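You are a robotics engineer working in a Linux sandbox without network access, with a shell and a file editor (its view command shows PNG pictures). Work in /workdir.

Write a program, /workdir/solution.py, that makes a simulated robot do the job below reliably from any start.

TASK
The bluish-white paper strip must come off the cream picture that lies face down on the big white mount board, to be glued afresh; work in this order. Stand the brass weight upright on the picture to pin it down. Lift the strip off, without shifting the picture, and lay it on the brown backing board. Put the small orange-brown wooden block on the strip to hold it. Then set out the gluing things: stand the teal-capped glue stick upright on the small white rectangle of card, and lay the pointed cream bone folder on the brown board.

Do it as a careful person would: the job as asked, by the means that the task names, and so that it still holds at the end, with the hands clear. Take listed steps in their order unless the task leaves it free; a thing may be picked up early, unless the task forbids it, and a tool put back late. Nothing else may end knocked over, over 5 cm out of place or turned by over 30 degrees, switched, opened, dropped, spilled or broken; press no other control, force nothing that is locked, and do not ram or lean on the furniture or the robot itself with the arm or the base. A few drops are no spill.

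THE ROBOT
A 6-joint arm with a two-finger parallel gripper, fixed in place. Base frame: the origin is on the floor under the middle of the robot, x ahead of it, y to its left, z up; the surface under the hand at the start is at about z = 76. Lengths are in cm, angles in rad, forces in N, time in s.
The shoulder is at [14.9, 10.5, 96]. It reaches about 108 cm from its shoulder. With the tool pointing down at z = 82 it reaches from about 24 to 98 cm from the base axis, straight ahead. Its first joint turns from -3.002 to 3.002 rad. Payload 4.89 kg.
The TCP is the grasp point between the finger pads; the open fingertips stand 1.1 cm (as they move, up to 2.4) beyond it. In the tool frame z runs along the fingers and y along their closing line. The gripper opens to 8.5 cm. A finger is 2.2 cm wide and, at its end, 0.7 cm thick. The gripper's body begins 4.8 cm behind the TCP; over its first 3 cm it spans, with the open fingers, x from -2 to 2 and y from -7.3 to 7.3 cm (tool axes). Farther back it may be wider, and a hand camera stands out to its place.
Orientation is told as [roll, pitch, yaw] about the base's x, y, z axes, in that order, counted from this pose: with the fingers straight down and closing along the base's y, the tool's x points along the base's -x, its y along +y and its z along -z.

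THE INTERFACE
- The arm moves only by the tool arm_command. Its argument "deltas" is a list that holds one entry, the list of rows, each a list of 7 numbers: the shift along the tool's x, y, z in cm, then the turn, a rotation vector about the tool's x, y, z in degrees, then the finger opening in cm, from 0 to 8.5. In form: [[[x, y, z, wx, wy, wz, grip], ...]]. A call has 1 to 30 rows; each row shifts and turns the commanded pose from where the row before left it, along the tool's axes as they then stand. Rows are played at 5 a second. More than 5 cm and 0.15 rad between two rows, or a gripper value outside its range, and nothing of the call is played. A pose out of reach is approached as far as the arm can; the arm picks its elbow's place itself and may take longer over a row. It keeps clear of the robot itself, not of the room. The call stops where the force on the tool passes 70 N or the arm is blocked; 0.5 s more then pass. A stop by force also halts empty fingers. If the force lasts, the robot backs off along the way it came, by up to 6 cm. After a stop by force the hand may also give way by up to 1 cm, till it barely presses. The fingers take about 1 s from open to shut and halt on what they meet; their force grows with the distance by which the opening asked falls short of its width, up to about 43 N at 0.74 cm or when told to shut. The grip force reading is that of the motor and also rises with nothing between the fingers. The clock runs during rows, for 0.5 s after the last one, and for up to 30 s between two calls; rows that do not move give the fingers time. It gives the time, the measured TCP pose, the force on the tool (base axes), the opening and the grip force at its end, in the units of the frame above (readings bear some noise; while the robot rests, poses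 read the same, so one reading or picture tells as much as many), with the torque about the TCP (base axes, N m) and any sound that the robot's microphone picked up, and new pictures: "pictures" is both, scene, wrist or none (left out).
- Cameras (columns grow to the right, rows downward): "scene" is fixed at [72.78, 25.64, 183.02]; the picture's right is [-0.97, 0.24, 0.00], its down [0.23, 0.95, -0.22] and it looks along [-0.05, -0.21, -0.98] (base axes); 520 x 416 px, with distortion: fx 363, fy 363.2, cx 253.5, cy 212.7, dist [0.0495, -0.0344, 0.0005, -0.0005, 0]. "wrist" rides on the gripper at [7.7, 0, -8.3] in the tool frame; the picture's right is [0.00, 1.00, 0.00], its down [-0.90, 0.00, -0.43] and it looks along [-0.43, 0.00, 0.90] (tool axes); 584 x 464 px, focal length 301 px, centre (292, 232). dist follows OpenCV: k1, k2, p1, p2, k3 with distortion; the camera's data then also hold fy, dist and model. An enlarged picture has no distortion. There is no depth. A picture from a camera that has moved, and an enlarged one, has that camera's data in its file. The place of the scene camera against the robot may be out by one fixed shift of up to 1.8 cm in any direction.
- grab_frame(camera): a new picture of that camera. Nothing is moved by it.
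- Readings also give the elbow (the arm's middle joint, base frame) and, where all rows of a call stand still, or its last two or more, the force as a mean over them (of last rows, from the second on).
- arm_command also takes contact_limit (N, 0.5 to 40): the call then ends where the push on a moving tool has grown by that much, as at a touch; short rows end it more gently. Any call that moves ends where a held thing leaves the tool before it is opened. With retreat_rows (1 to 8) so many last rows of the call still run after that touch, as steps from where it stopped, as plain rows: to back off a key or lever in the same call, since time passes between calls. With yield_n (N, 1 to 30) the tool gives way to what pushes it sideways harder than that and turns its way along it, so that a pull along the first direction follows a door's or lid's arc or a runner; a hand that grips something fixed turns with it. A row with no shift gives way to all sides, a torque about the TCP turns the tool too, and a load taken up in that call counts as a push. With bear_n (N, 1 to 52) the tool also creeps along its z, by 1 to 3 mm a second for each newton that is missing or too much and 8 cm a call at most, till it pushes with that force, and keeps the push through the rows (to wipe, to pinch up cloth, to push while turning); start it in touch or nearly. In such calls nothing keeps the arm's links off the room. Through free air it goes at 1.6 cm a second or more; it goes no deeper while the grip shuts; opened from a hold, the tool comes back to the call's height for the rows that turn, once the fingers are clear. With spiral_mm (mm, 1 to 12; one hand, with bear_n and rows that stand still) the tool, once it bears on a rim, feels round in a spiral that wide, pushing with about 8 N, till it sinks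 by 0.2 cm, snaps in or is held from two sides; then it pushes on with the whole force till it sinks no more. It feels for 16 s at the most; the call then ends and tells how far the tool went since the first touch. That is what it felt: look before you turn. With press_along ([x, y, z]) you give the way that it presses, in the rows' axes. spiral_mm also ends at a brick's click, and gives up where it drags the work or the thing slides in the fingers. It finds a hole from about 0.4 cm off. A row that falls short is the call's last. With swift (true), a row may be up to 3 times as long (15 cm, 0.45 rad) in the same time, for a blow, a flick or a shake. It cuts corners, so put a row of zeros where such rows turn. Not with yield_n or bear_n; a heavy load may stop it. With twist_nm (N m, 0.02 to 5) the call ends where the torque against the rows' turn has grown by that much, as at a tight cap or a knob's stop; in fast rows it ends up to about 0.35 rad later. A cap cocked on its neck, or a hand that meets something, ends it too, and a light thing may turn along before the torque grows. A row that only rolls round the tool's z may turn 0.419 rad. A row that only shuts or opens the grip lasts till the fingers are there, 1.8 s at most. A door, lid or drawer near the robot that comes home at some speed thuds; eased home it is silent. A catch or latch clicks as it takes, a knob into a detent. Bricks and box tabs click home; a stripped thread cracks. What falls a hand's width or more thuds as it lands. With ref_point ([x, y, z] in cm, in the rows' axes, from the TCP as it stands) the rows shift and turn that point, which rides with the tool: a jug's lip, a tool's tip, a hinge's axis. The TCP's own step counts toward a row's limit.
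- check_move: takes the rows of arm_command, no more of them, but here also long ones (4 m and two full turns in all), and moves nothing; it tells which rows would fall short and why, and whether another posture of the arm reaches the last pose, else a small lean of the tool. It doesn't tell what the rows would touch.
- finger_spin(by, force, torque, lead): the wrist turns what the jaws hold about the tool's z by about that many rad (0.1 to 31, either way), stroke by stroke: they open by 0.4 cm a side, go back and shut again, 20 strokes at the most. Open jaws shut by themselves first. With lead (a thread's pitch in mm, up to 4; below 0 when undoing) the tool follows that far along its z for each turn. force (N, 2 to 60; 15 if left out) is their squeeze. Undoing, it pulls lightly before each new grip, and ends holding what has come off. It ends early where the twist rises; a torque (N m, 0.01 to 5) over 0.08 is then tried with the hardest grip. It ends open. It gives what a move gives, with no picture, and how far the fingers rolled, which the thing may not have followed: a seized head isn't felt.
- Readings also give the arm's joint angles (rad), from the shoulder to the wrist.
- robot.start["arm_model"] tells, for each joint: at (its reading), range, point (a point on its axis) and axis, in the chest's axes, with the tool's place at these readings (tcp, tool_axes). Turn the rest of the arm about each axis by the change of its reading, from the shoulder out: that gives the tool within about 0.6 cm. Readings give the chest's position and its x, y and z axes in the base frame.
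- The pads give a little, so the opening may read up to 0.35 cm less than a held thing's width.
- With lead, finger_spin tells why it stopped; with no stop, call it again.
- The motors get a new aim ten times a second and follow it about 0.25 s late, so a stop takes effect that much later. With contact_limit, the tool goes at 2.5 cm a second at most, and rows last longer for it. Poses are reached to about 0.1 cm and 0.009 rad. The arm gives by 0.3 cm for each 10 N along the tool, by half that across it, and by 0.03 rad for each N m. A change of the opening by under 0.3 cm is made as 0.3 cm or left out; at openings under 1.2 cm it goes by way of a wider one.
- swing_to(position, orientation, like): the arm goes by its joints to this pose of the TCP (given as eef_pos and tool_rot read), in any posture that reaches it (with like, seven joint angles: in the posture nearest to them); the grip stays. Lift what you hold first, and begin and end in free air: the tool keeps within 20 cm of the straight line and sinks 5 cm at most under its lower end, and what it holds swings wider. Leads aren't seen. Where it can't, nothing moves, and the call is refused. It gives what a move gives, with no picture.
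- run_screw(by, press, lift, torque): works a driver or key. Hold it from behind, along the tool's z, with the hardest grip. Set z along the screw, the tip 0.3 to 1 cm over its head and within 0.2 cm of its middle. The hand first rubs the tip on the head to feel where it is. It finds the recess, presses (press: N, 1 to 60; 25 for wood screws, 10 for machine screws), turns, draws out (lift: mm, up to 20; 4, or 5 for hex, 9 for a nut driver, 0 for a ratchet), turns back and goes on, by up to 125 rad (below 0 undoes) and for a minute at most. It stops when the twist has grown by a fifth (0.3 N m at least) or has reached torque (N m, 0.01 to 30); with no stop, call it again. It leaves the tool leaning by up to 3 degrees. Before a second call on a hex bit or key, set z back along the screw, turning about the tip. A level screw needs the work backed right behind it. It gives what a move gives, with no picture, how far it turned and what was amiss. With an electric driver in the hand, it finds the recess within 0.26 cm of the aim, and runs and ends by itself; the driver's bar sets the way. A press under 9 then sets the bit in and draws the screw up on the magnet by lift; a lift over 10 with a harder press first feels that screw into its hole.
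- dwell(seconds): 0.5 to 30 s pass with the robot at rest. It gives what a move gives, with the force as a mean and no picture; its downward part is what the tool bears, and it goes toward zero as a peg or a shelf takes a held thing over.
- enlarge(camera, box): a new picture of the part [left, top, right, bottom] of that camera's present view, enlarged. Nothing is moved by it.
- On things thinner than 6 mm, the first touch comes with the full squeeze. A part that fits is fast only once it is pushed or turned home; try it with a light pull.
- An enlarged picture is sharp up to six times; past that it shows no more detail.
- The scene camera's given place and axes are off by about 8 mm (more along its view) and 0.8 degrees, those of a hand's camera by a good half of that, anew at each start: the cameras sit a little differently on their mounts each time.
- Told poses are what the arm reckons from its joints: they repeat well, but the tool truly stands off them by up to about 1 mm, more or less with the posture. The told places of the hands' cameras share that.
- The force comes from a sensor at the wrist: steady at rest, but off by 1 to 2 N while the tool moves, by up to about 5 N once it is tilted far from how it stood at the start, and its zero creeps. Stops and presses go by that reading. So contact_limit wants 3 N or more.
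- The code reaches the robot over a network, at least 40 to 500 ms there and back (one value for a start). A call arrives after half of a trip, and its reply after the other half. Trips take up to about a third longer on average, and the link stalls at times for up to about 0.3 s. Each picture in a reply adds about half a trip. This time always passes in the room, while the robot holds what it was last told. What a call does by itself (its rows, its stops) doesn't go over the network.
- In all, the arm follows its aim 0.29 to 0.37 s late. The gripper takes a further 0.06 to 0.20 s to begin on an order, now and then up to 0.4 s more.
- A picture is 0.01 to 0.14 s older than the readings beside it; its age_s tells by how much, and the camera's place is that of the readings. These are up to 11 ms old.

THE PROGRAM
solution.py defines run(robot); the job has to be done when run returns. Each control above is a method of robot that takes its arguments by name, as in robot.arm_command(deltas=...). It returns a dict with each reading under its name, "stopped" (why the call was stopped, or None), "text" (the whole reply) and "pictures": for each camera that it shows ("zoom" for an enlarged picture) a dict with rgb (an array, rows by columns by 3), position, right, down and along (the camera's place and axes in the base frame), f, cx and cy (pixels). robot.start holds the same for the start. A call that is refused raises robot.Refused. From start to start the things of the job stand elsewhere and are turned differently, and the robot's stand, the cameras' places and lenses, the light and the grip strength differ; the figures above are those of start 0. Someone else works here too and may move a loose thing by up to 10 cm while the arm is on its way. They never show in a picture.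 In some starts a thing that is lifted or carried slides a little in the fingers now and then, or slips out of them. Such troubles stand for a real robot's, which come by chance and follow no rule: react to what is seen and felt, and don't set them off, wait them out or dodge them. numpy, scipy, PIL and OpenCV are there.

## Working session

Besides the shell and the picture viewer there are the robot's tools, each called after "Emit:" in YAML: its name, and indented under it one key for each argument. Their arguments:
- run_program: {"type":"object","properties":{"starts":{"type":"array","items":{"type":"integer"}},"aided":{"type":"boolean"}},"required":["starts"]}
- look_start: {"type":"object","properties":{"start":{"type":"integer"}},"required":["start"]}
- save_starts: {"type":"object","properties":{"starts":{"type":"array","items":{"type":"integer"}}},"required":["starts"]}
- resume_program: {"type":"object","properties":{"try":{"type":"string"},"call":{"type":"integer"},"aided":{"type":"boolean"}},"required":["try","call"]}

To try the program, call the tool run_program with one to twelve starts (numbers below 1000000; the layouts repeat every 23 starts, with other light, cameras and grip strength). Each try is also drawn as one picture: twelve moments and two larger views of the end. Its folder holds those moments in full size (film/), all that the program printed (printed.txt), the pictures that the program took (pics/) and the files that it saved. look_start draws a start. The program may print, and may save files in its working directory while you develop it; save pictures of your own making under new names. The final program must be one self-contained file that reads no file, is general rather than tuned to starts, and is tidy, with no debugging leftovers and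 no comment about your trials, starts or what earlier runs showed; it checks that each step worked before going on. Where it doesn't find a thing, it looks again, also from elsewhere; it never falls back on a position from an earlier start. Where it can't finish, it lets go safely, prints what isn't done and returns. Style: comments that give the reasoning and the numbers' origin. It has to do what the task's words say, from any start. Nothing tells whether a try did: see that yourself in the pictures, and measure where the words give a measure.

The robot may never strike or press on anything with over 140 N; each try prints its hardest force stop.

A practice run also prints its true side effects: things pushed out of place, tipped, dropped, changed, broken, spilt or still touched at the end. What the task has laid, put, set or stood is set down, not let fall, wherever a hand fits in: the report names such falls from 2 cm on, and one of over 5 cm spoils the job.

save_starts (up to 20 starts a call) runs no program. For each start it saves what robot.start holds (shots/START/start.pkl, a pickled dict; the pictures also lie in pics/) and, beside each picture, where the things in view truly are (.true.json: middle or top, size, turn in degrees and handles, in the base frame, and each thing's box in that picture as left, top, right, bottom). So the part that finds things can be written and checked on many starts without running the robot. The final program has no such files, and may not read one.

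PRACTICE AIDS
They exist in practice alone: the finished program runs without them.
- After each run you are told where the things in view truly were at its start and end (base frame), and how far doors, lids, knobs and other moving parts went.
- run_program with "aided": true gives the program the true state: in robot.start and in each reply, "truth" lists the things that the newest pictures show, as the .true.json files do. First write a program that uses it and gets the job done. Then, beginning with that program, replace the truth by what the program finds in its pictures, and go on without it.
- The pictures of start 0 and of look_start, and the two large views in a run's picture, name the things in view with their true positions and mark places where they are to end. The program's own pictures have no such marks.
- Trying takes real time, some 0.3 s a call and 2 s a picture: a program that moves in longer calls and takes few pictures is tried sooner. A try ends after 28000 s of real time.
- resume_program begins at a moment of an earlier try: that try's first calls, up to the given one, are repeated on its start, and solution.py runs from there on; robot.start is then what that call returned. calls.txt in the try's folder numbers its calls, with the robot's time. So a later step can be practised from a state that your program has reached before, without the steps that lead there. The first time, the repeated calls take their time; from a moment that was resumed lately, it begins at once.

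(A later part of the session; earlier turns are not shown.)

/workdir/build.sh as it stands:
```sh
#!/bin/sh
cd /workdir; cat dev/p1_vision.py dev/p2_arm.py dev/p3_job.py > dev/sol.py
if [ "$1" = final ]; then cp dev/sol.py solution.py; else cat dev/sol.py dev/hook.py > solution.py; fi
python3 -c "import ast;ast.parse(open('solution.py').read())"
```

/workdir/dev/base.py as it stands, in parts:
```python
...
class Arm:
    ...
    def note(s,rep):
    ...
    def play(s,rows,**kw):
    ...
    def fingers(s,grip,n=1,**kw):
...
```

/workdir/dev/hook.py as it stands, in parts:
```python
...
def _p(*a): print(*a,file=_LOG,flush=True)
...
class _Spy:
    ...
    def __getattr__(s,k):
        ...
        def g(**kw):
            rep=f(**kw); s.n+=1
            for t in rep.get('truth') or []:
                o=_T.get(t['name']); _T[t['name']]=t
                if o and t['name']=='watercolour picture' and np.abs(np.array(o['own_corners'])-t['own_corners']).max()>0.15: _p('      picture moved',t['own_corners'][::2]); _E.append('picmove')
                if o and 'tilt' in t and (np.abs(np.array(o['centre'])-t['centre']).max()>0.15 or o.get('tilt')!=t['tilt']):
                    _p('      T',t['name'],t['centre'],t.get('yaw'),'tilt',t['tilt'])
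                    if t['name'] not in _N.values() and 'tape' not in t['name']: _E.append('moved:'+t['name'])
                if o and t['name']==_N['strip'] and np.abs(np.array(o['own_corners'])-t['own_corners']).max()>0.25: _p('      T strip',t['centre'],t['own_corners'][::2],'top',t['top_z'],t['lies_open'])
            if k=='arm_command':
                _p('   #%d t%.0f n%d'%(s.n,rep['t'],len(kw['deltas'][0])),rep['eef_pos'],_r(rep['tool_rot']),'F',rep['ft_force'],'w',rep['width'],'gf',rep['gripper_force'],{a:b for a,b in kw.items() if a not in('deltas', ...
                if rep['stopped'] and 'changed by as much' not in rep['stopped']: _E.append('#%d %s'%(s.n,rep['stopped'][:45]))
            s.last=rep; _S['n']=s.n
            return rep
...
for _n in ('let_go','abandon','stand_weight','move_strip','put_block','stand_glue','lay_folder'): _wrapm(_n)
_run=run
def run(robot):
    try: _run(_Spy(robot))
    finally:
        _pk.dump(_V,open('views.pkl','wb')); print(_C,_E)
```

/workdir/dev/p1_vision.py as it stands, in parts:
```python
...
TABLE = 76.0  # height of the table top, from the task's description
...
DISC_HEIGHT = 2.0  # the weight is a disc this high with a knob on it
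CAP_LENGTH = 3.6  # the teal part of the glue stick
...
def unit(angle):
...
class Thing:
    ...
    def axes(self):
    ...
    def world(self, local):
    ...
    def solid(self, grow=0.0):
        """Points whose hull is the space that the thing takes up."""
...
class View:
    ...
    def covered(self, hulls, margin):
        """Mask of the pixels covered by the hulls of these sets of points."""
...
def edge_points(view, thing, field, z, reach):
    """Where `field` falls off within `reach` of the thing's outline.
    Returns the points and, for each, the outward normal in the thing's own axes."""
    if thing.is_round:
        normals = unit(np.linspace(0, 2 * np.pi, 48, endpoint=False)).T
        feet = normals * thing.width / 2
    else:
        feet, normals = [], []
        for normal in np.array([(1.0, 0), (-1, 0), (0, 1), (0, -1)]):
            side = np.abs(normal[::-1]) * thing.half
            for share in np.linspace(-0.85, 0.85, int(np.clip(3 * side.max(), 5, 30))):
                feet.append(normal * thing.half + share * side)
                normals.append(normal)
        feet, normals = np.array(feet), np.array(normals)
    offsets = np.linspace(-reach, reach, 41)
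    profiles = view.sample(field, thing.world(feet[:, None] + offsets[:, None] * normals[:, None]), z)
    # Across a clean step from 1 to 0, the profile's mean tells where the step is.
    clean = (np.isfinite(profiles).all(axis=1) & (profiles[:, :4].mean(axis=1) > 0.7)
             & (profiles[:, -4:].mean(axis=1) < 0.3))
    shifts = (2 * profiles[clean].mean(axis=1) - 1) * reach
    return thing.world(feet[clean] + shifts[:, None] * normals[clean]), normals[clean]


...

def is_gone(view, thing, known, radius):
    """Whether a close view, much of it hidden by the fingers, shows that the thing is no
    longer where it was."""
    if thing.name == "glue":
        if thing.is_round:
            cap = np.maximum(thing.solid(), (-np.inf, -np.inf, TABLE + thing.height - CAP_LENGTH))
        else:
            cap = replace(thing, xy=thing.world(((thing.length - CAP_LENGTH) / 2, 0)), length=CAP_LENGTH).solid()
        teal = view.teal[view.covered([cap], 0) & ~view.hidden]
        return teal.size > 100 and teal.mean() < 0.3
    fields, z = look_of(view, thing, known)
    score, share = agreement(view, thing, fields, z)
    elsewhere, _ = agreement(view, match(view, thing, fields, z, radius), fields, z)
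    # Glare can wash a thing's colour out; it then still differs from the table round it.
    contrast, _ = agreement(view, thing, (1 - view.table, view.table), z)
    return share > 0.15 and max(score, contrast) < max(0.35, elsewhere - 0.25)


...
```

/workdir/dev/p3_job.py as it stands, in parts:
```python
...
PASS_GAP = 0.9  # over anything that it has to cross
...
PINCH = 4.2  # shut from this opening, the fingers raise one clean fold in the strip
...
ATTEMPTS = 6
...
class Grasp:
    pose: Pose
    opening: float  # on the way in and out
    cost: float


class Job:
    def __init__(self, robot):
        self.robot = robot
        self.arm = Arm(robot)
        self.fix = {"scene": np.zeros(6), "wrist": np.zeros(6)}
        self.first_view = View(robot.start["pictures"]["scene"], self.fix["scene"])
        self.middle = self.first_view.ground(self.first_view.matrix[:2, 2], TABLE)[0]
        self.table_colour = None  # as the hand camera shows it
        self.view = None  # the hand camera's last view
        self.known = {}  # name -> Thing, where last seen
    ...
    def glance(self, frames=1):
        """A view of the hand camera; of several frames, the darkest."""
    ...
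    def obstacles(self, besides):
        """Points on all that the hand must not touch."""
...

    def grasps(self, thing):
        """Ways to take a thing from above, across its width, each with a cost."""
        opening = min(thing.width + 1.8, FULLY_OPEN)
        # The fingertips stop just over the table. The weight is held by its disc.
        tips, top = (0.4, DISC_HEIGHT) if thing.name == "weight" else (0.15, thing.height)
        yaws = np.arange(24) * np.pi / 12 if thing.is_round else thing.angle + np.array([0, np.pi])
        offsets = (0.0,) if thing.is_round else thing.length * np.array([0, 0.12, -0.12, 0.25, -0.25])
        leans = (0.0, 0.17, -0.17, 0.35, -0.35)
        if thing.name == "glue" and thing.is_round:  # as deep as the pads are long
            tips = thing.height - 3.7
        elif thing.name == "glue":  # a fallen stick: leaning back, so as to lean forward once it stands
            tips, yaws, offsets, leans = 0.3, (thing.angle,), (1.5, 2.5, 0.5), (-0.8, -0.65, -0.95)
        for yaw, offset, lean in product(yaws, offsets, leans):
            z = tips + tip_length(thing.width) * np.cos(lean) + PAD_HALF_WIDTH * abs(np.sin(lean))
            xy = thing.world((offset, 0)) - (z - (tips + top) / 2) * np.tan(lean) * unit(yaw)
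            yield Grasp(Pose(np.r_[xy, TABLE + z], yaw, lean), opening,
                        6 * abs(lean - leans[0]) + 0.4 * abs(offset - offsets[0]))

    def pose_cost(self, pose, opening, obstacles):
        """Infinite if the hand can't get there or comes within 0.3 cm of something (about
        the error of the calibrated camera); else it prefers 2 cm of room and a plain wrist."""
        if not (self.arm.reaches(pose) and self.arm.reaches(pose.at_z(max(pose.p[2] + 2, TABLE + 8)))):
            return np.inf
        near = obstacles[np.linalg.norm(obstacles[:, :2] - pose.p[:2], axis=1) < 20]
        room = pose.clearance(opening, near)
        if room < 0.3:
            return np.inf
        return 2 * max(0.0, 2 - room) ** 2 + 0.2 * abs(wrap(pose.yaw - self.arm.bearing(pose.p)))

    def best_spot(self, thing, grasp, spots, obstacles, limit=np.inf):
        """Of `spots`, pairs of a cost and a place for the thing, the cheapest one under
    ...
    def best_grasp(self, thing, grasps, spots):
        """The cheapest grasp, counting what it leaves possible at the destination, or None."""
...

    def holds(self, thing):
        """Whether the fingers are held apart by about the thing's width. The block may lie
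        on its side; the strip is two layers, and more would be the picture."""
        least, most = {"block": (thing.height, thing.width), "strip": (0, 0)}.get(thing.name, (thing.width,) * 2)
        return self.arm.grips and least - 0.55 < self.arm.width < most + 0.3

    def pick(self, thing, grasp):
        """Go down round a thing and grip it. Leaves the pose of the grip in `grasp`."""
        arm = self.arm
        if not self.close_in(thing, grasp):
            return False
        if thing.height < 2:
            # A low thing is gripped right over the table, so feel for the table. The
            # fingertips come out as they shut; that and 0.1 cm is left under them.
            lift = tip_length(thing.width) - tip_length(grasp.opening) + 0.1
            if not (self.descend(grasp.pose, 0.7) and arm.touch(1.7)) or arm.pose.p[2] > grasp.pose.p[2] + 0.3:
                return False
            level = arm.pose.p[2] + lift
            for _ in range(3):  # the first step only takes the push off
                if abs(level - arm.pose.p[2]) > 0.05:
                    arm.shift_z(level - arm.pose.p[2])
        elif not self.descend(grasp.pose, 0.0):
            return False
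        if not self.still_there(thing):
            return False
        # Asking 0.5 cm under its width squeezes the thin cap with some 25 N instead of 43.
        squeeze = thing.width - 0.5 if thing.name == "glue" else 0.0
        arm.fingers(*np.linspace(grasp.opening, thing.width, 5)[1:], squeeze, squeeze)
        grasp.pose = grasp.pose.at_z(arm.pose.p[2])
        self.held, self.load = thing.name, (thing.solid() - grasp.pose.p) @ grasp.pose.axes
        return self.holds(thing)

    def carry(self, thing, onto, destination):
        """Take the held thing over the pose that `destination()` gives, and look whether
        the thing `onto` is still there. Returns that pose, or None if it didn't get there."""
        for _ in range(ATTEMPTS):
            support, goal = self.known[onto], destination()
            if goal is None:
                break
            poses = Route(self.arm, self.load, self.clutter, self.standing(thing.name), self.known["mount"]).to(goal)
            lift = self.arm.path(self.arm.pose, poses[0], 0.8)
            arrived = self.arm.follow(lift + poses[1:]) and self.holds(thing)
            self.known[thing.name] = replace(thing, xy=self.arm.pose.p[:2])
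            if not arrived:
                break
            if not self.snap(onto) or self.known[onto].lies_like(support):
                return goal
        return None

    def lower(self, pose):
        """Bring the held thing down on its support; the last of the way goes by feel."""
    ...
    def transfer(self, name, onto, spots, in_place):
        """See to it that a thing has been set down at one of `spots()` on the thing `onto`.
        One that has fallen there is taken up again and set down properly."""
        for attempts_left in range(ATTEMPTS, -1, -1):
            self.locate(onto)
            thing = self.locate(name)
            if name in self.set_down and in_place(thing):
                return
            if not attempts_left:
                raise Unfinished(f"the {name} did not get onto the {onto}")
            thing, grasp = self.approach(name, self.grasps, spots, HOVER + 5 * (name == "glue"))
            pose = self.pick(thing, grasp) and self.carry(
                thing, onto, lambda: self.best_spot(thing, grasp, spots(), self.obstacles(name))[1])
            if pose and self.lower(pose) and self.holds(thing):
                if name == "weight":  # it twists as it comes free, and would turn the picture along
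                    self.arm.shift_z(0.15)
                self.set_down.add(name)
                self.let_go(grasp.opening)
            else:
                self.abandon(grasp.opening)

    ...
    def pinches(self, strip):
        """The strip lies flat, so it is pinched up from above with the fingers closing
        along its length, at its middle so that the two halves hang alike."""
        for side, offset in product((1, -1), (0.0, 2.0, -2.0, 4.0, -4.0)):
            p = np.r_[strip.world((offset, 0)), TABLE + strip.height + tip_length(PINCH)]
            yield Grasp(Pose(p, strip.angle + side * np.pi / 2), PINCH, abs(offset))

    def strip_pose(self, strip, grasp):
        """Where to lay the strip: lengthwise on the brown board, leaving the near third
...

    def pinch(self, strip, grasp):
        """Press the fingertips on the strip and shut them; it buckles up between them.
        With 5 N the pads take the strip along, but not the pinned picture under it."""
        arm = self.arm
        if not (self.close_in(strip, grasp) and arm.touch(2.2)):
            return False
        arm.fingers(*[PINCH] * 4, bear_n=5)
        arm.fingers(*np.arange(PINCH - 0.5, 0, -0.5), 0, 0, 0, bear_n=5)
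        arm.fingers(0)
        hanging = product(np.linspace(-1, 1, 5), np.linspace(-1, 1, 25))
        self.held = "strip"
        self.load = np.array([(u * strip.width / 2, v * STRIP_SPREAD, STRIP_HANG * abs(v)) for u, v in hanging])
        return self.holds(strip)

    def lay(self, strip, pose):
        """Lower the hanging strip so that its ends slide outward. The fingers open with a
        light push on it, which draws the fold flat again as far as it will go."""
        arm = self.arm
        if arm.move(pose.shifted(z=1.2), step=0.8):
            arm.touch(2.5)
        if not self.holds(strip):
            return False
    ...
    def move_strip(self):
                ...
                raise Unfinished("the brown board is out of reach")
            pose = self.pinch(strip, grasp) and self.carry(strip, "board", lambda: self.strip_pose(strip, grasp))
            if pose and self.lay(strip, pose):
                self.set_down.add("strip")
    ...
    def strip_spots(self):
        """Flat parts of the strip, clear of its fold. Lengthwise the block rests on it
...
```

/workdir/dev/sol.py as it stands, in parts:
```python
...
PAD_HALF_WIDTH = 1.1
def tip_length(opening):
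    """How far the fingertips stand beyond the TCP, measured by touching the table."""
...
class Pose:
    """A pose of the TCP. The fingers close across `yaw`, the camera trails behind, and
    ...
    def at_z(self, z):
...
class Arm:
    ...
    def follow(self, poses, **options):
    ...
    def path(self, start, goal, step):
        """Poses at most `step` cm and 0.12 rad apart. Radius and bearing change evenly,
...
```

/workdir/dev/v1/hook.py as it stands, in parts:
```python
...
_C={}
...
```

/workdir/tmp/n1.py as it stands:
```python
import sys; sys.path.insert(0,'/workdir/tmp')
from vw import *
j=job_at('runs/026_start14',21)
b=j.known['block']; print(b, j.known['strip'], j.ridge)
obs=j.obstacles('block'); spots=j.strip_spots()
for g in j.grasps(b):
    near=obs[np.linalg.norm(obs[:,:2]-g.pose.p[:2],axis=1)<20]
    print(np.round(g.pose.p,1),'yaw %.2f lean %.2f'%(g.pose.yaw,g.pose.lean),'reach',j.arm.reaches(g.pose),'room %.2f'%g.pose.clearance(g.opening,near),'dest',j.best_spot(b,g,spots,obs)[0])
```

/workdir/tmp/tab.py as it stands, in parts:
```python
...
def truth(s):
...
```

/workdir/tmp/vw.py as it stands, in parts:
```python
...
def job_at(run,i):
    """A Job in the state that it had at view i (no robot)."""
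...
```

```bash
cd /workdir && cat dev/base.py; ls dev; cat dev/$(ls -t dev | grep '^e' | head -1); sed -n 36,46p runs/026_start11/calls.txt | cut -c1-200; grep -A12 '^pinch' runs/026_start11/log.txt | cut -c1-190
```

```text
import numpy as np, cv2
from scipy.spatial.transform import Rotation as Rot
DOWN=np.diag([-1.,1.,-1.])
def rot_of(rpy): return Rot.from_euler('xyz',rpy).as_matrix()@DOWN
def down(yaw,pitch=0.): return Rot.from_euler('xyz',[0,pitch,yaw]).as_matrix()@DOWN
class Arm:
    def __init__(s,robot):
        s.r=robot; s.last=robot.start; s.grip=min(8.5,robot.start['width']); s.truth={}; s.note(robot.start)
    def note(s,rep):
        if 'eef_pos' in rep: s.last=rep
        for t in rep.get('truth',[]) or []:
            s.truth[t['name']]=t
        return rep
    @property
    def p(s): return np.array(s.last['eef_pos'],float)
    @property
    def R(s): return rot_of(s.last['tool_rot'])
    def rows(s,p0,R0,p1,R1,grip,step=4.0,turn=0.13):
        rv=Rot.from_matrix(R0.T@R1).as_rotvec()
        n=max(1,int(np.ceil(np.linalg.norm(p1-p0)/step)),int(np.ceil(np.linalg.norm(rv)/turn)))
        out=[];R=R0
        for i in range(n):
            out.append([*(R.T@(p1-p0)/n),*np.degrees(rv/n),grip]); R=R@Rot.from_rotvec(rv/n).as_matrix()
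        return [[float(v) for v in r] for r in out]
    def play(s,rows,**kw):
        pics=kw.pop('pictures','none')
        for i in range(0,len(rows),30):
            rep=s.note(s.r.arm_command(deltas=[rows[i:i+30]],pictures=pics if i+30>=len(rows) else 'none',**kw))
            if rep['stopped']: break
        return rep
    def move(s,p,R=None,grip=None,step=4.0,**kw):
        if grip is not None: s.grip=grip
        R=s.R if R is None else R
        return s.play(s.rows(s.p,s.R,np.array(p,float),R,s.grip,step),**kw)
    def fingers(s,grip,n=1,**kw):
        s.grip=grip
        return s.play([[0,0,0,0,0,0,float(grip)]]*n,**kw)
def show(tag,rep):
    print(tag,'t',rep['t'],rep['eef_pos'],rep['tool_rot'],'F',rep['ft_force'],'w',rep['width'],'gf',rep['gripper_force'],'stop',rep['stopped'])
base.py
e1.py
e10.py
e11.py
e12.py
e13.py
e2.py
e3.py
e4.py
e5.py
e6.py
e7.py
e8.py
e9.py
hook.py
p1_vision.py
p2_arm.py
p3_job.py
sol.py
v1
import pickle
def run(robot):
    a=Arm(robot); out=[]
    def z(cam,box):
        for i in range(3):
            p=robot.enlarge(camera=cam,box=box)['pictures']['zoom']; im=p['rgb']; out.append((cam,p)); w=im.min(2)>150
            print(cam,box,im.shape,'mean %.0f share %.2f'%(im.mean(),w.mean()),np.median(im[w],0),(im[w]>252).mean(0).round(2),'f %.0f'%p['f'])
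    z('wrist',[0,0,584,464]); z('wrist',[80,0,480,270]); z('wrist',[160,40,440,200]); z('wrist',[200,60,300,120])
    a.move([50,-20,105])
    z('scene',[90,160,230,310]); z('scene',[130,200,190,270])
    pickle.dump(out,open('out.pkl','wb'))
    print(out[0][1].keys())
36 83.5 s arm_command
37 86.2 s arm_command
38 86.6 s grab_frame
39 90.6 s arm_command
40 92.4 s arm_command
41 102.0 s arm_command
42 103.1 s arm_command
43 111.4 s arm_command
44 115.0 s arm_command
45 115.3 s grab_frame
46 119.5 s arm_command
pinch  
   #35 t78 n1 [80.78, -27.42, 94.45] [-0.0, -0.01, 0.08] F [0.1, -0.8, -0.7] w 4.2 gf 0.0   
   #36 t84 n21 [80.61, -27.41, 83.98] [0.0, 0.0, 0.08] F [-0.1, -1.2, -0.4] w 4.2 gf 0.1 {'contact_limit': 6}  
   #37 t86 n9 [80.59, -27.38, 79.53] [0.0, -0.0, 0.07] F [-0.4, -0.7, -0.1] w 4.2 gf 0.1 {'contact_limit': 6}  
  view 12 gone? strip False [0.9, 0.39]
   #39 t91 n22 [80.59, -27.38, 78.56] [0.0, -0.0, 0.07] F [-0.1, -0.7, 0.2] w 4.2 gf 0.0 {'contact_limit': 3} stopped in row 13: the force on the tool changed b 
   #40 t92 n4 [80.6, -27.38, 78.55] [0.0, -0.0, 0.07] F [-1.1, -0.1, 5.4] w 4.2 gf 0.3 {'bear_n': 5}  
      picture moved [[96.7, -40.6, 76.2], [78.4, -13.5, 76.2]]
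      T strip [80.7, -27.7, 76.3] [[84.0, -40.3, 76.2], [77.4, -15.2, 76.4]] top 77.9 0.94
   #41 t102 n11 [80.65, -27.31, 78.72] [-0.0, -0.0, 0.07] F [-0.8, 1.0, 5.2] w 0.15 gf 9.9 {'bear_n': 5}  
   #42 t103 n1 [80.65, -27.31, 78.72] [-0.0, -0.0, 0.07] F [-0.6, 1.0, 5.3] w 0.15 gf 10.5   
carry  board 
  route 28 h 2 2 2 2 2 2 2 2 2 2 2 2 2 2 2 2 2 2 2 2 2 2 2 2 2 2 2 2
```

```bash
cd /workdir && cat > dev/e14.py <<'EOF'
def pic(a):
    c=np.array(a.truth['watercolour picture']['own_corners'])[:,:2]; m=c.mean(0)
    e=(c[1]-c[0])+(c[2]-c[3]); s=a.truth["picture's paper strip"]
    return 'pic %.2f'%np.degrees(np.arctan2(e[1],e[0])), np.round(m,2).tolist(), 'strip',s['centre'],s['top_z']
def run(robot):
    a=Arm(robot); a.note(robot.grab_frame(camera='wrist')); print(*pic(a))
    a.fingers(4.2,4,bear_n=5); print(*pic(a))
    for g in list(np.arange(3.7,0,-0.5))+[0,0]:
        r=a.fingers(g,1,bear_n=5); print('g %.1f t%.1f w %.2f'%(g,r['t'],r['width']),r['eef_pos'],r['ft_force'],r['ft_torque'],*pic(a))
EOF
cat dev/base.py dev/e14.py > solution.py
```

```text
(no output)
```

Emit:
resume_program:
  try: "026_start11"
  call: 39
  aided: true

```text
start 11: the program ran to its end; ended at 109 s after 12 calls; force stops 0; side effects: strip is still touched; picture: runs/027_start11/film.png
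truly, at the start (base frame, cm): brass paper weight middle [59.5, -11.0, 78.2], turned -7.0 degrees; watercolour picture middle [87.5, -27.1, 76.1], its own corners [[96.3, -40.9, 76.2], [95.2, -12.6, 76.2], [78.8, -13.2, 76.2], [79.9, -41.5, 76.2]], 100% lying open; picture's paper strip middle [80.7, -27.5, 76.2], its own corners [[84.2, -42.1, 76.3], [81.9, -12.5, 76.3], [77.2, -12.9, 76.2], [79.5, -42.5, 76.2]], 100% lying open; brown backing board middle [90.1, 21.7, 76.1], turned 82.0 degrees; pine offcut middle [67.0, -16.2, 76.7], turned -92.0 degrees; glue stick middle [74.3, -1.3, 80.8], turned -120.0 degrees; mount board offcut middle [57.7, -38.9, 76.1], turned 159.0 degrees; bone folder middle [71.2, -29.2, 76.3], turned -100.0 degrees; green pencil middle [49.5, -11.5, 76.4], turned 74.0 degrees; left turn button middle [59.7, 3.1, 79.2], turned to 0.0 degrees (shut 0.0, open 90.0)
truly, at the end (base frame, cm): brass paper weight middle [88.1, -26.7, 78.2], turned -7.0 degrees; watercolour picture middle [87.5, -27.1, 76.1], its own corners [[96.2, -40.9, 76.2], [95.2, -12.6, 76.2], [78.8, -13.2, 76.2], [79.8, -41.5, 76.2]], 100% lying open; picture's paper strip middle [80.7, -27.4, 76.3], its own corners [[84.0, -40.4, 76.2], [82.0, -14.0, 76.2], [77.4, -14.4, 76.3], [79.4, -40.7, 76.2]], 96% lying open; brown backing board middle [90.1, 21.7, 76.1], turned 82.0 degrees; pine offcut middle [67.0, -16.2, 76.7], turned -92.0 degrees; glue stick middle [74.3, -1.3, 80.8], turned -120.0 degrees; mount board offcut middle [57.7, -38.9, 76.1], turned 159.0 degrees; bone folder middle [71.2, -29.2, 76.3], turned -100.0 degrees; white mount board middle [87.4, -26.8, 76.1], turned 92.0 degrees; eraser middle [80.7, -52.6, 76.9], turned 33.0 degrees; aluminium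 ruler middle [67.8, -53.3, 76.4], turned 92.0 degrees; green pencil middle [49.5, -11.5, 76.4], turned 74.0 degrees; left turn button middle [59.7, 3.1, 79.2], turned to 0.0 degrees (shut 0.0, open 90.0)
truly, parts that move: left turn button turns from 0 (shut) to 90 (open) degrees: 0 at the start, 0 to 0 on the way, 0 at the end; far turn button turns from 0 (shut) to 90 (open) degrees: 0 at the start, 0 to 0 on the way, 0 at the end; near turn button turns from 0 (shut) to 90 (open) degrees: 0 at the start, 0 to 0 on the way, 0 at the end; right turn button turns from 0 (shut) to 90 (open) degrees: 0 at the start, 0 to 0 on the way, 0 at the end
pic 92.23 [87.55, -27.05] strip [80.7, -27.5, 76.2] 76.3
pic 92.23 [87.55, -27.05] strip [80.7, -27.5, 76.2] 76.3
g 3.7 t94.9 w 3.67 [80.7, -27.32, 78.6] [-0.6, 0.3, 5.3] [0.12, -0.01, -0.01] pic 92.23 [87.55, -27.08] strip [80.8, -27.4, 76.3] 77.3
g 3.2 t96.3 w 2.97 [80.63, -27.38, 78.66] [-0.2, -0.1, 5.9] [0.17, -0.02, -0.01] pic 92.33 [87.52, -27.08] strip [80.8, -27.5, 76.3] 77.7
g 2.7 t97.6 w 2.64 [80.67, -27.39, 78.69] [-0.9, -0.1, 5.4] [0.14, -0.01, -0.02] pic 92.43 [87.5, -27.08] strip [80.8, -27.5, 76.3] 77.8
g 2.2 t99.0 w 2.00 [80.67, -27.41, 78.71] [-1.9, 0.3, 6.5] [0.15, 0.0, -0.02] pic 92.54 [87.52, -27.05] strip [80.8, -27.5, 76.3] 77.9
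g 1.7 t101.0 w 1.65 [80.68, -27.43, 78.74] [-0.9, -0.9, 5.2] [0.08, 0.01, 0.0] pic 92.44 [87.5, -27.05] strip [80.8, -27.6, 76.3] 77.8
g 1.2 t102.5 w 0.97 [80.65, -27.32, 78.74] [-0.6, 0.6, 5.4] [0.1, -0.01, -0.01] pic 92.44 [87.5, -27.05] strip [80.8, -27.5, 76.3] 77.8
g 0.7 t103.9 w 0.40 [80.62, -27.33, 78.74] [-1.0, 0.4, 3.7] [0.04, -0.05, -0.01] pic 92.54 [87.52, -27.05] strip [80.7, -27.5, 76.3] 77.8
g 0.2 t105.9 w 0.20 [80.63, -27.37, 78.72] [-0.1, 0.2, 4.1] [0.09, -0.02, -0.03] pic 91.92 [87.52, -27.05] strip [80.7, -27.4, 76.3] 77.8
g 0.0 t107.2 w 0.15 [80.64, -27.4, 78.71] [-0.9, -0.5, 5.3] [0.15, 0.03, -0.01] pic 92.02 [87.5, -27.05] strip [80.7, -27.4, 76.3] 77.8
g 0.0 t108.4 w 0.15 [80.64, -27.4, 78.71] [-1.0, -0.4, 5.3] [0.15, 0.02, -0.02] pic 92.02 [87.5, -27.05] strip [80.7, -27.4, 76.3] 77.8
```

```bash
cd /workdir && cat > dev/e14.py <<'EOF'
def pic(a):
    c=np.array(a.truth['watercolour picture']['own_corners'])[:,:2]; m=c.mean(0)
    e=(c[1]-c[0])+(c[2]-c[3]); s=a.truth["picture's paper strip"]
    return 'pic %.2f'%np.degrees(np.arctan2(e[1],e[0])), np.round(m,2).tolist(), 'strip',s['centre'],s['top_z']
def run(robot):
    a=Arm(robot); a.note(robot.grab_frame(camera='wrist')); print(*pic(a))
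    def go(gs,n):
        r=a.play([[0,0,0,0,0,0,float(g)] for g in gs],**({'bear_n':n} if n else {})); print('g %.1f t%.1f w %.2f'%(gs[-1],r['t'],r['width']),r['eef_pos'],r['ft_force'],*pic(a))
    go([4.2]*4,3)
    go([3.7,3.2],3)
    go([2.7,2.2,1.7,1.2,0.7,0.2,0,0,0],3)
    go([0],0)
EOF
cat dev/base.py dev/e14.py > solution.py
```

```text
(no output)
```

Emit:
resume_program:
  try: "026_start11"
  call: 39
  aided: true

```text
start 11: the program ran to its end; ended at 105 s after 5 calls; force stops 0; side effects: strip is still touched; picture: runs/028_start11/film.png
truly, at the start (base frame, cm): brass paper weight middle [59.5, -11.0, 78.2], turned -7.0 degrees; watercolour picture middle [87.5, -27.1, 76.1], its own corners [[96.3, -40.9, 76.2], [95.2, -12.6, 76.2], [78.8, -13.2, 76.2], [79.9, -41.5, 76.2]], 100% lying open; picture's paper strip middle [80.7, -27.5, 76.2], its own corners [[84.2, -42.1, 76.3], [81.9, -12.5, 76.3], [77.2, -12.9, 76.2], [79.5, -42.5, 76.2]], 100% lying open; brown backing board middle [90.1, 21.7, 76.1], turned 82.0 degrees; pine offcut middle [67.0, -16.2, 76.7], turned -92.0 degrees; glue stick middle [74.3, -1.3, 80.8], turned -120.0 degrees; mount board offcut middle [57.7, -38.9, 76.1], turned 159.0 degrees; bone folder middle [71.2, -29.2, 76.3], turned -100.0 degrees; green pencil middle [49.5, -11.5, 76.4], turned 74.0 degrees; left turn button middle [59.7, 3.1, 79.2], turned to 0.0 degrees (shut 0.0, open 90.0)
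truly, at the end (base frame, cm): brass paper weight middle [88.1, -26.7, 78.2], turned -7.0 degrees; watercolour picture middle [87.5, -27.1, 76.1], its own corners [[96.2, -40.9, 76.2], [95.2, -12.6, 76.2], [78.8, -13.2, 76.2], [79.9, -41.5, 76.2]], 100% lying open; picture's paper strip middle [80.7, -27.4, 76.3], its own corners [[84.0, -40.4, 76.2], [82.1, -14.1, 76.2], [77.4, -14.4, 76.3], [79.4, -40.7, 76.2]], 96% lying open; brown backing board middle [90.1, 21.7, 76.1], turned 82.0 degrees; pine offcut middle [67.0, -16.2, 76.7], turned -92.0 degrees; glue stick middle [74.3, -1.3, 80.8], turned -120.0 degrees; mount board offcut middle [57.7, -38.9, 76.1], turned 159.0 degrees; bone folder middle [71.2, -29.2, 76.3], turned -100.0 degrees; white mount board middle [87.4, -26.8, 76.1], turned 92.0 degrees; eraser middle [80.7, -52.6, 76.9], turned 33.0 degrees; aluminium ruler middle [67.8, -53.3, 76.4], turned 92.0 degrees; green pencil middle [49.5, -11.5, 76.4], turned 74.0 degrees; left turn button middle [59.7, 3.1, 79.2], turned to 0.0 degrees (shut 0.0, open 90.0)
truly, parts that move: left turn button turns from 0 (shut) to 90 (open) degrees: 0 at the start, 0 to 0 on the way, 0 at the end
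pic 92.23 [87.55, -27.05] strip [80.7, -27.5, 76.2] 76.3
g 4.2 t92.9 w 4.20 [80.62, -27.38, 78.54] [-0.8, -0.3, 3.6] pic 92.23 [87.55, -27.05] strip [80.7, -27.5, 76.2] 76.3
g 3.2 t94.7 w 3.04 [80.68, -27.38, 78.67] [-0.6, -0.4, 3.2] pic 92.23 [87.55, -27.05] strip [80.7, -27.5, 76.3] 77.5
g 0.0 t103.8 w 0.15 [80.6, -27.4, 78.71] [-0.2, -1.4, 3.0] pic 92.12 [87.52, -27.05] strip [80.7, -27.4, 76.3] 77.8
g 0.0 t105.0 w 0.15 [80.6, -27.4, 78.71] [-0.2, -1.3, 3.0] pic 92.12 [87.52, -27.05] strip [80.7, -27.4, 76.3] 77.8
```

```bash
cd /workdir && python3 tmp/show.py tmp/a.png 026_start13:25:glue 026_start13:26:glue 026_start13:33:glue 026_start13:34:glue
```

```text
(no output)
```

View /workdir/tmp/a.png

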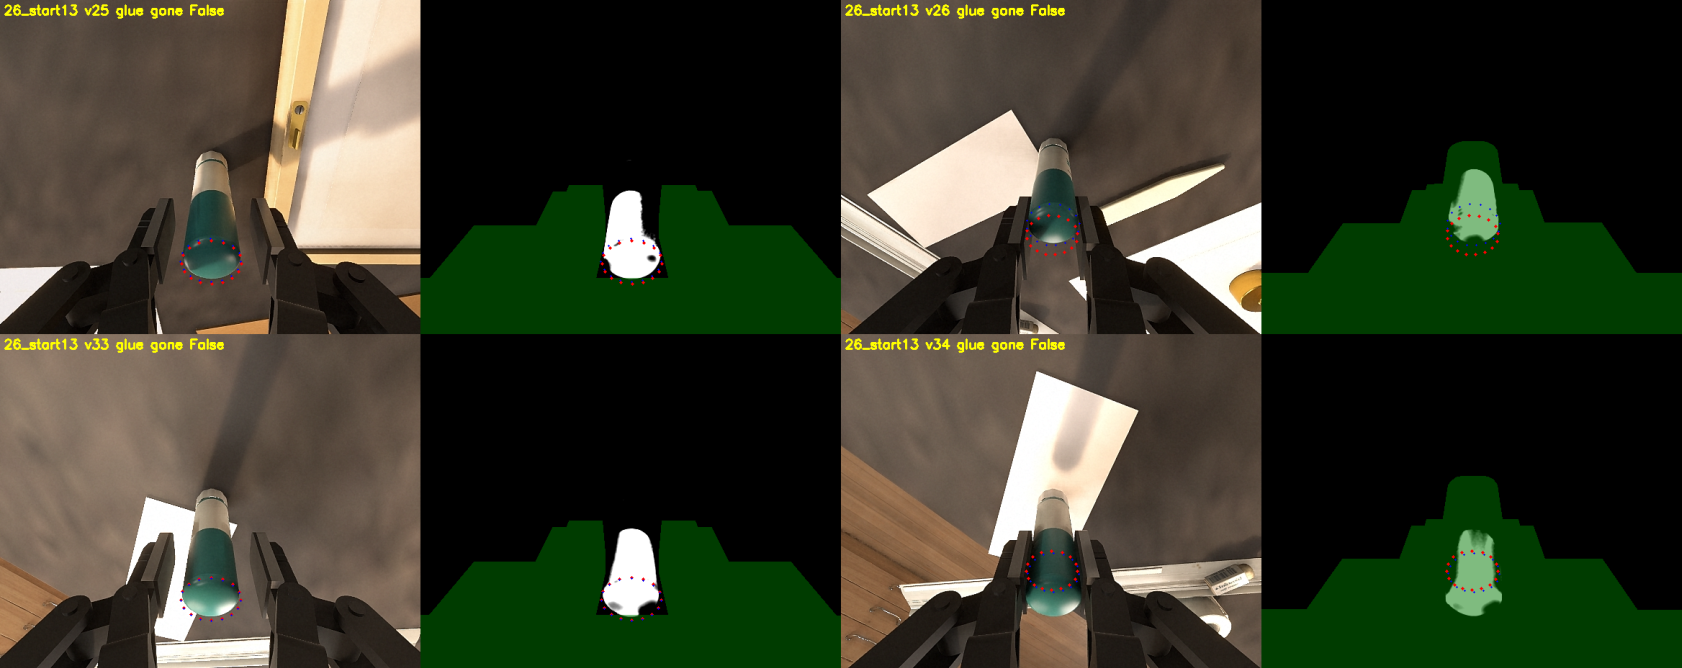

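```bash
cd /workdir && python3 - <<'EOF'
import re
def sub(path, old, new, count=1):
    s=open(path).read(); assert s.count(old)>=1, old; 
    if count==1: assert s.count(old)==1, (s.count(old), old)
    open(path,'w').write(s.replace(old,new))
V='dev/p1_vision.py'; J='dev/p3_job.py'
sub(V,'''def is_gone(view, thing, known, radius):''','''def cap_of(glue):
    """Points whose hull is the glue stick's cap."""
    if glue.is_round:
        return np.maximum(glue.solid(), (-np.inf, -np.inf, TABLE + glue.height - CAP_LENGTH))
    return replace(glue, xy=glue.world(((glue.length - CAP_LENGTH) / 2, 0)), length=CAP_LENGTH).solid()


def cap_drop(view, cap):
    """How far below the points `cap` the teal cap shows."""
    teal = view.teal > 0.5

    def overlap(drop):
        expected = view.covered([cap - (0, 0, drop)], 0)
        return (expected & teal).sum() / (expected | teal).sum()

    return max(np.arange(0, 4, 0.2), key=overlap)


def is_gone(view, thing, known, radius):''')
sub(V,'''        if thing.is_round:
            cap = np.maximum(thing.solid(), (-np.inf, -np.inf, TABLE + thing.height - CAP_LENGTH))
        else:
            cap = replace(thing, xy=thing.world(((thing.length - CAP_LENGTH) / 2, 0)), length=CAP_LENGTH).solid()
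        teal = view.teal[view.covered([cap], 0) & ~view.hidden]
''','''        teal = view.teal[view.covered([cap_of(thing)], 0) & ~view.hidden]
''')
sub(J,'''    pose: Pose
    opening: float  # on the way in and out
    cost: float
''','''    pose: Pose
    span: float  # the thing's size between the fingers
    opening: float  # on the way in and out
    cost: float

    def in_hand(self, points):
        """Points on the thing, as it lay when it was gripped, in tool axes."""
        return (points - self.pose.p) @ self.pose.axes


def tightness(room):
    """The cost of passing something with less than 2 cm to spare."""
    return 2 * max(0.0, 2 - room) ** 2
''')
s=open(J).read()
a=s.index('    def grasps(self, thing):'); b=s.index('    def pose_cost(')
s=s[:a]+'''    def grasps(self, thing):
        """Ways to take a thing from above, each with a cost. For tight places the fingers
        may come with less play beside it, or take the block by its ends."""
        # The fingertips stop just over the table. The weight is held by its disc.
        tips, top = (0.4, DISC_HEIGHT) if thing.name == "weight" else (0.15, thing.height)
        yaws = np.arange(24) * np.pi / 12 if thing.is_round else thing.angle + np.array([0, np.pi])
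        offsets = (0.0,) if thing.is_round else thing.length * np.array([0, 0.12, -0.12, 0.25, -0.25])
        leans = (0.0, 0.17, -0.17, 0.35, -0.35)
        if thing.name == "glue" and thing.is_round:  # as deep as the pads are long
            tips = thing.height - 3.7
        elif thing.name == "glue":  # a fallen stick: leaning back, so as to lean forward once it stands
            tips, yaws, offsets, leans = 0.3, (thing.angle,), (1.5, 2.5, 0.5), (-0.8, -0.65, -0.95)
        ways = list(product(yaws, offsets, [thing.width], (0.9, 0.5, 0.3)))
        if thing.name == "block":
            ways += [(yaw + np.pi / 2, 0.0, thing.length, 0.45) for yaw in yaws]
        for (yaw, offset, span, play), lean in product(ways, leans):
            z = tips + tip_length(span) * np.cos(lean) + PAD_HALF_WIDTH * abs(np.sin(lean))
            xy = thing.world((offset, 0)) - (z - (tips + top) / 2) * np.tan(lean) * unit(yaw)
            cost = 2 * tightness(play) + 6 * abs(lean - leans[0]) + 0.4 * abs(offset - offsets[0])
            yield Grasp(Pose(np.r_[xy, TABLE + z], yaw, lean), span, span + 2 * play, cost)

'''+s[b:]
open(J,'w').write(s)
sub(J,'''the error of the calibrated camera); else it prefers 2 cm of room and a plain wrist."""''','''the error of the calibrated camera); else it prefers room and a plain wrist."""''')
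sub(J,'''return 2 * max(0.0, 2 - room) ** 2 + 0.2 * abs(''','''return tightness(room) + 0.2 * abs(''')
s=open(J).read()
a=s.index('    def holds(self, thing):'); b=s.index('    def pick(')
s=s[:a]+'''    def holds(self, thing, grasp):
        """Whether the fingers are held apart by about the thing's size. The pads give, and
        the block may lie on its side; the strip is two layers, and more would be the picture."""
        slack = 0.55 + (thing.width - thing.height) * (thing.name == "block")
        if not (self.arm.grips and grasp.span - slack < self.arm.width < grasp.span + 0.3):
            return False
        if thing.name != "glue":
            return True
        # The glue stick is long enough to slide down till its foot drags, and still be gripped.
        pose = self.arm.pose
        return cap_drop(self.glance(), pose.p + grasp.in_hand(cap_of(thing)) @ pose.axes.T) < PASS_GAP

'''+s[b:]
open(J,'w').write(s)
sub(J,'lift = tip_length(thing.width) - tip_length(grasp.opening) + 0.1','lift = tip_length(grasp.span) - tip_length(grasp.opening) + 0.1')
sub(J,'''        squeeze = thing.width - 0.5 if thing.name == "glue" else 0.0
        arm.fingers(*np.linspace(grasp.opening, thing.width, 5)[1:], squeeze, squeeze)
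        grasp.pose = grasp.pose.at_z(arm.pose.p[2])
        self.held, self.load = thing.name, (thing.solid() - grasp.pose.p) @ grasp.pose.axes
        return self.holds(thing)
''','''        squeeze = grasp.span - 0.5 if thing.name == "glue" else 0.0
        arm.fingers(*np.arange(grasp.opening - 0.45, grasp.span - 0.1, -0.45), squeeze, squeeze)
        grasp.pose = grasp.pose.at_z(arm.pose.p[2])
        self.held, self.load = thing.name, grasp.in_hand(thing.solid())
        return self.holds(thing, grasp)
''')
sub(J,'def carry(self, thing, onto, destination):','def carry(self, thing, grasp, onto, destination):')
sub(J,'''            lift = self.arm.path(self.arm.pose, poses[0], 0.8)
            arrived = self.arm.follow(lift + poses[1:]) and self.holds(thing)
''','''            poses[:1] = self.arm.path(self.arm.pose, poses[0], 0.8)  # lifting off gently
            # The glue stick is checked every 4 cm, before its foot could push anything far.
            rows = 2 if thing.name == "glue" else len(poses)
            arrived = all(self.arm.follow(poses[first:first + rows]) and self.holds(thing, grasp)
                          for first in range(0, len(poses), rows))
''')
sub(J,'''                thing, onto, lambda: self.best_spot(thing, grasp, spots(), self.obstacles(name))[1])
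            if pose and self.lower(pose) and self.holds(thing):''','''                thing, grasp, onto, lambda: self.best_spot(thing, grasp, spots(), self.obstacles(name))[1])
            if pose and self.lower(pose) and self.holds(thing, grasp):''')
sub(J,'yield Grasp(Pose(p, strip.angle + side * np.pi / 2), PINCH, abs(offset))','yield Grasp(Pose(p, strip.angle + side * np.pi / 2), 0.0, PINCH, abs(offset))')
sub(J,'''    def pinch(self, strip, grasp):
        """Press the fingertips on the strip and shut them; it buckles up between them.
        With 5 N the pads take the strip along, but not the pinned picture under it."""''','''    def pinch(self, strip, grasp, press):
        """Press the fingertips on the strip and shut them; it buckles up between them."""''')
sub(J,'''        arm.fingers(*[PINCH] * 4, bear_n=5)
        arm.fingers(*np.arange(PINCH - 0.5, 0, -0.5), 0, 0, 0, bear_n=5)
''','''        arm.fingers(*[PINCH] * 4, bear_n=press)
        arm.fingers(*np.arange(PINCH - 0.5, 0, -0.5), 0, 0, 0, bear_n=press)
''')
sub(J,'''        return self.holds(strip)

    def lay(self, strip, pose):''','''        return self.holds(strip, grasp)

    def lay(self, strip, grasp, pose):''')
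sub(J,'if not self.holds(strip):','if not self.holds(strip, grasp):')
sub(J,'''            pose = self.pinch(strip, grasp) and self.carry(strip, "board", lambda: self.strip_pose(strip, grasp))
            if pose and self.lay(strip, pose):''','''            # With 3 N the pads take the strip along, but not the pinned picture under it.
            pose = self.pinch(strip, grasp, press=3 + ATTEMPTS - attempts_left) and self.carry(
                strip, grasp, "board", lambda: self.strip_pose(strip, grasp))
            if pose and self.lay(strip, grasp, pose):''')
H='dev/hook.py'
sub(H,'''_run=run
''','''_cd=cap_drop
def cap_drop(view,cap):
    r=_cd(view,cap); _p('  view',len(_V)-1,'cap drop %.1f'%r); _C['drop']=max(_C.get('drop',0),round(float(r),1))
    _V[-1]['picture']=_V[-1]['picture'] if r>0.3 else None
    return r
def _pic():
    P=[np.array(d['truth']['watercolour picture']['own_corners'])[:,:2] for d in _V if 'watercolour picture' in d['truth']]
    if P: _C['pic']=round(float(max(np.linalg.norm(p-P[0],axis=1).max() for p in P)),2)
_run=run
''')
sub(H,"_pk.dump(_V,open('views.pkl','wb')); print(_C,_E)","_pic(); _pk.dump(_V,open('views.pkl','wb')); print(_C,_E)")
sub(H,"; _E.append('picmove')","")
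EOF
./build.sh && python3 tmp/n1.py | sort -k9 | awk '$0 !~ /room 0.0/' | head -50 | cut -c1-110 | sed -n '1~5p'
cat > tmp/n2.py <<'EOF'
import sys; sys.path.insert(0,'/workdir/tmp')
from vw import *
import time
j=job_at('runs/026_start14',21)
b=j.known['block']; t=time.time(); print(j.best_grasp(b,j.grasps(b),j.strip_spots()),time.time()-t)
for n,sp in (('weight',j.picture_spots),('glue',j.card_spots),('folder',j.board_spots)):
    b=j.known[n]; t=time.time(); print(j.best_grasp(b,j.grasps(b),sp()),time.time()-t)
EOF
python3 tmp/n2.py
```

```text
[62.5 -5.7 78.8] yaw 3.15 lean 0.35 reach False room 0.17 dest 0.8664977820325567
[58.7 -5.8 78.8] yaw 3.15 lean 0.35 reach False room 0.21 dest 0.7557828891766996
[61.1 -5.7 78.7] yaw 3.15 lean 0.17 reach False room 0.43 dest 0.7602097430912651
[62.1 -5.7 78.7] yaw 3.15 lean 0.17 reach False room 0.51 dest 0.8111096045635272
[62.5 -5.7 78.8] yaw 0.01 lean -0.35 reach True room 0.17 dest 1.0729699339432937
[59.2 -5.8 78.8] yaw 3.15 lean -0.35 reach True room 0.19 dest 0.9690476498028406
[59.2 -5.8 78.8] yaw 3.15 lean -0.35 reach True room 0.20 dest 0.9690476498028406
[57.3 -5.8 78.8] yaw 0.01 lean 0.35 reach True room 0.22 dest 0.866497782032557
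[60.1 -5.8 78.8] yaw 3.15 lean -0.35 reach True room 0.23 dest 0.9707308471189482
[60.1 -5.8 78.8] yaw 3.15 lean -0.35 reach True room 0.25 dest 0.9707308471189482
Grasp(pose=Pose(p=array([59.88913236, -5.91937827, 77.71591926]), yaw=np.float64(1.5784470471977639), lean=0.17, roll=0.0), span=7.5, opening=8.4, cost=np.float64(10.63)) 0.30408358573913574
Grasp(pose=Pose(p=array([ 92.07743763, -26.17328623,  78.49      ]), yaw=np.float64(6.021385919380436), lean=0.0, roll=0.0), span=5.0, opening=6.8, cost=4.840000000000001) 0.5281965732574463
Grasp(pose=Pose(p=array([ 53.9952397 , -28.85423996,  84.375     ]), yaw=np.float64(5.759586531581287), lean=0.0, roll=0.0), span=2.5, opening=4.3, cost=4.840000000000001) 0.29056572914123535
Grasp(pose=Pose(p=array([ 71.37901086, -47.77593439,  78.54      ]), yaw=np.float64(-0.12010551376572465), lean=0.0, roll=0.0), span=2.2, opening=4.0, cost=np.float64(4.840000000000001)) 0.49836015701293945
```

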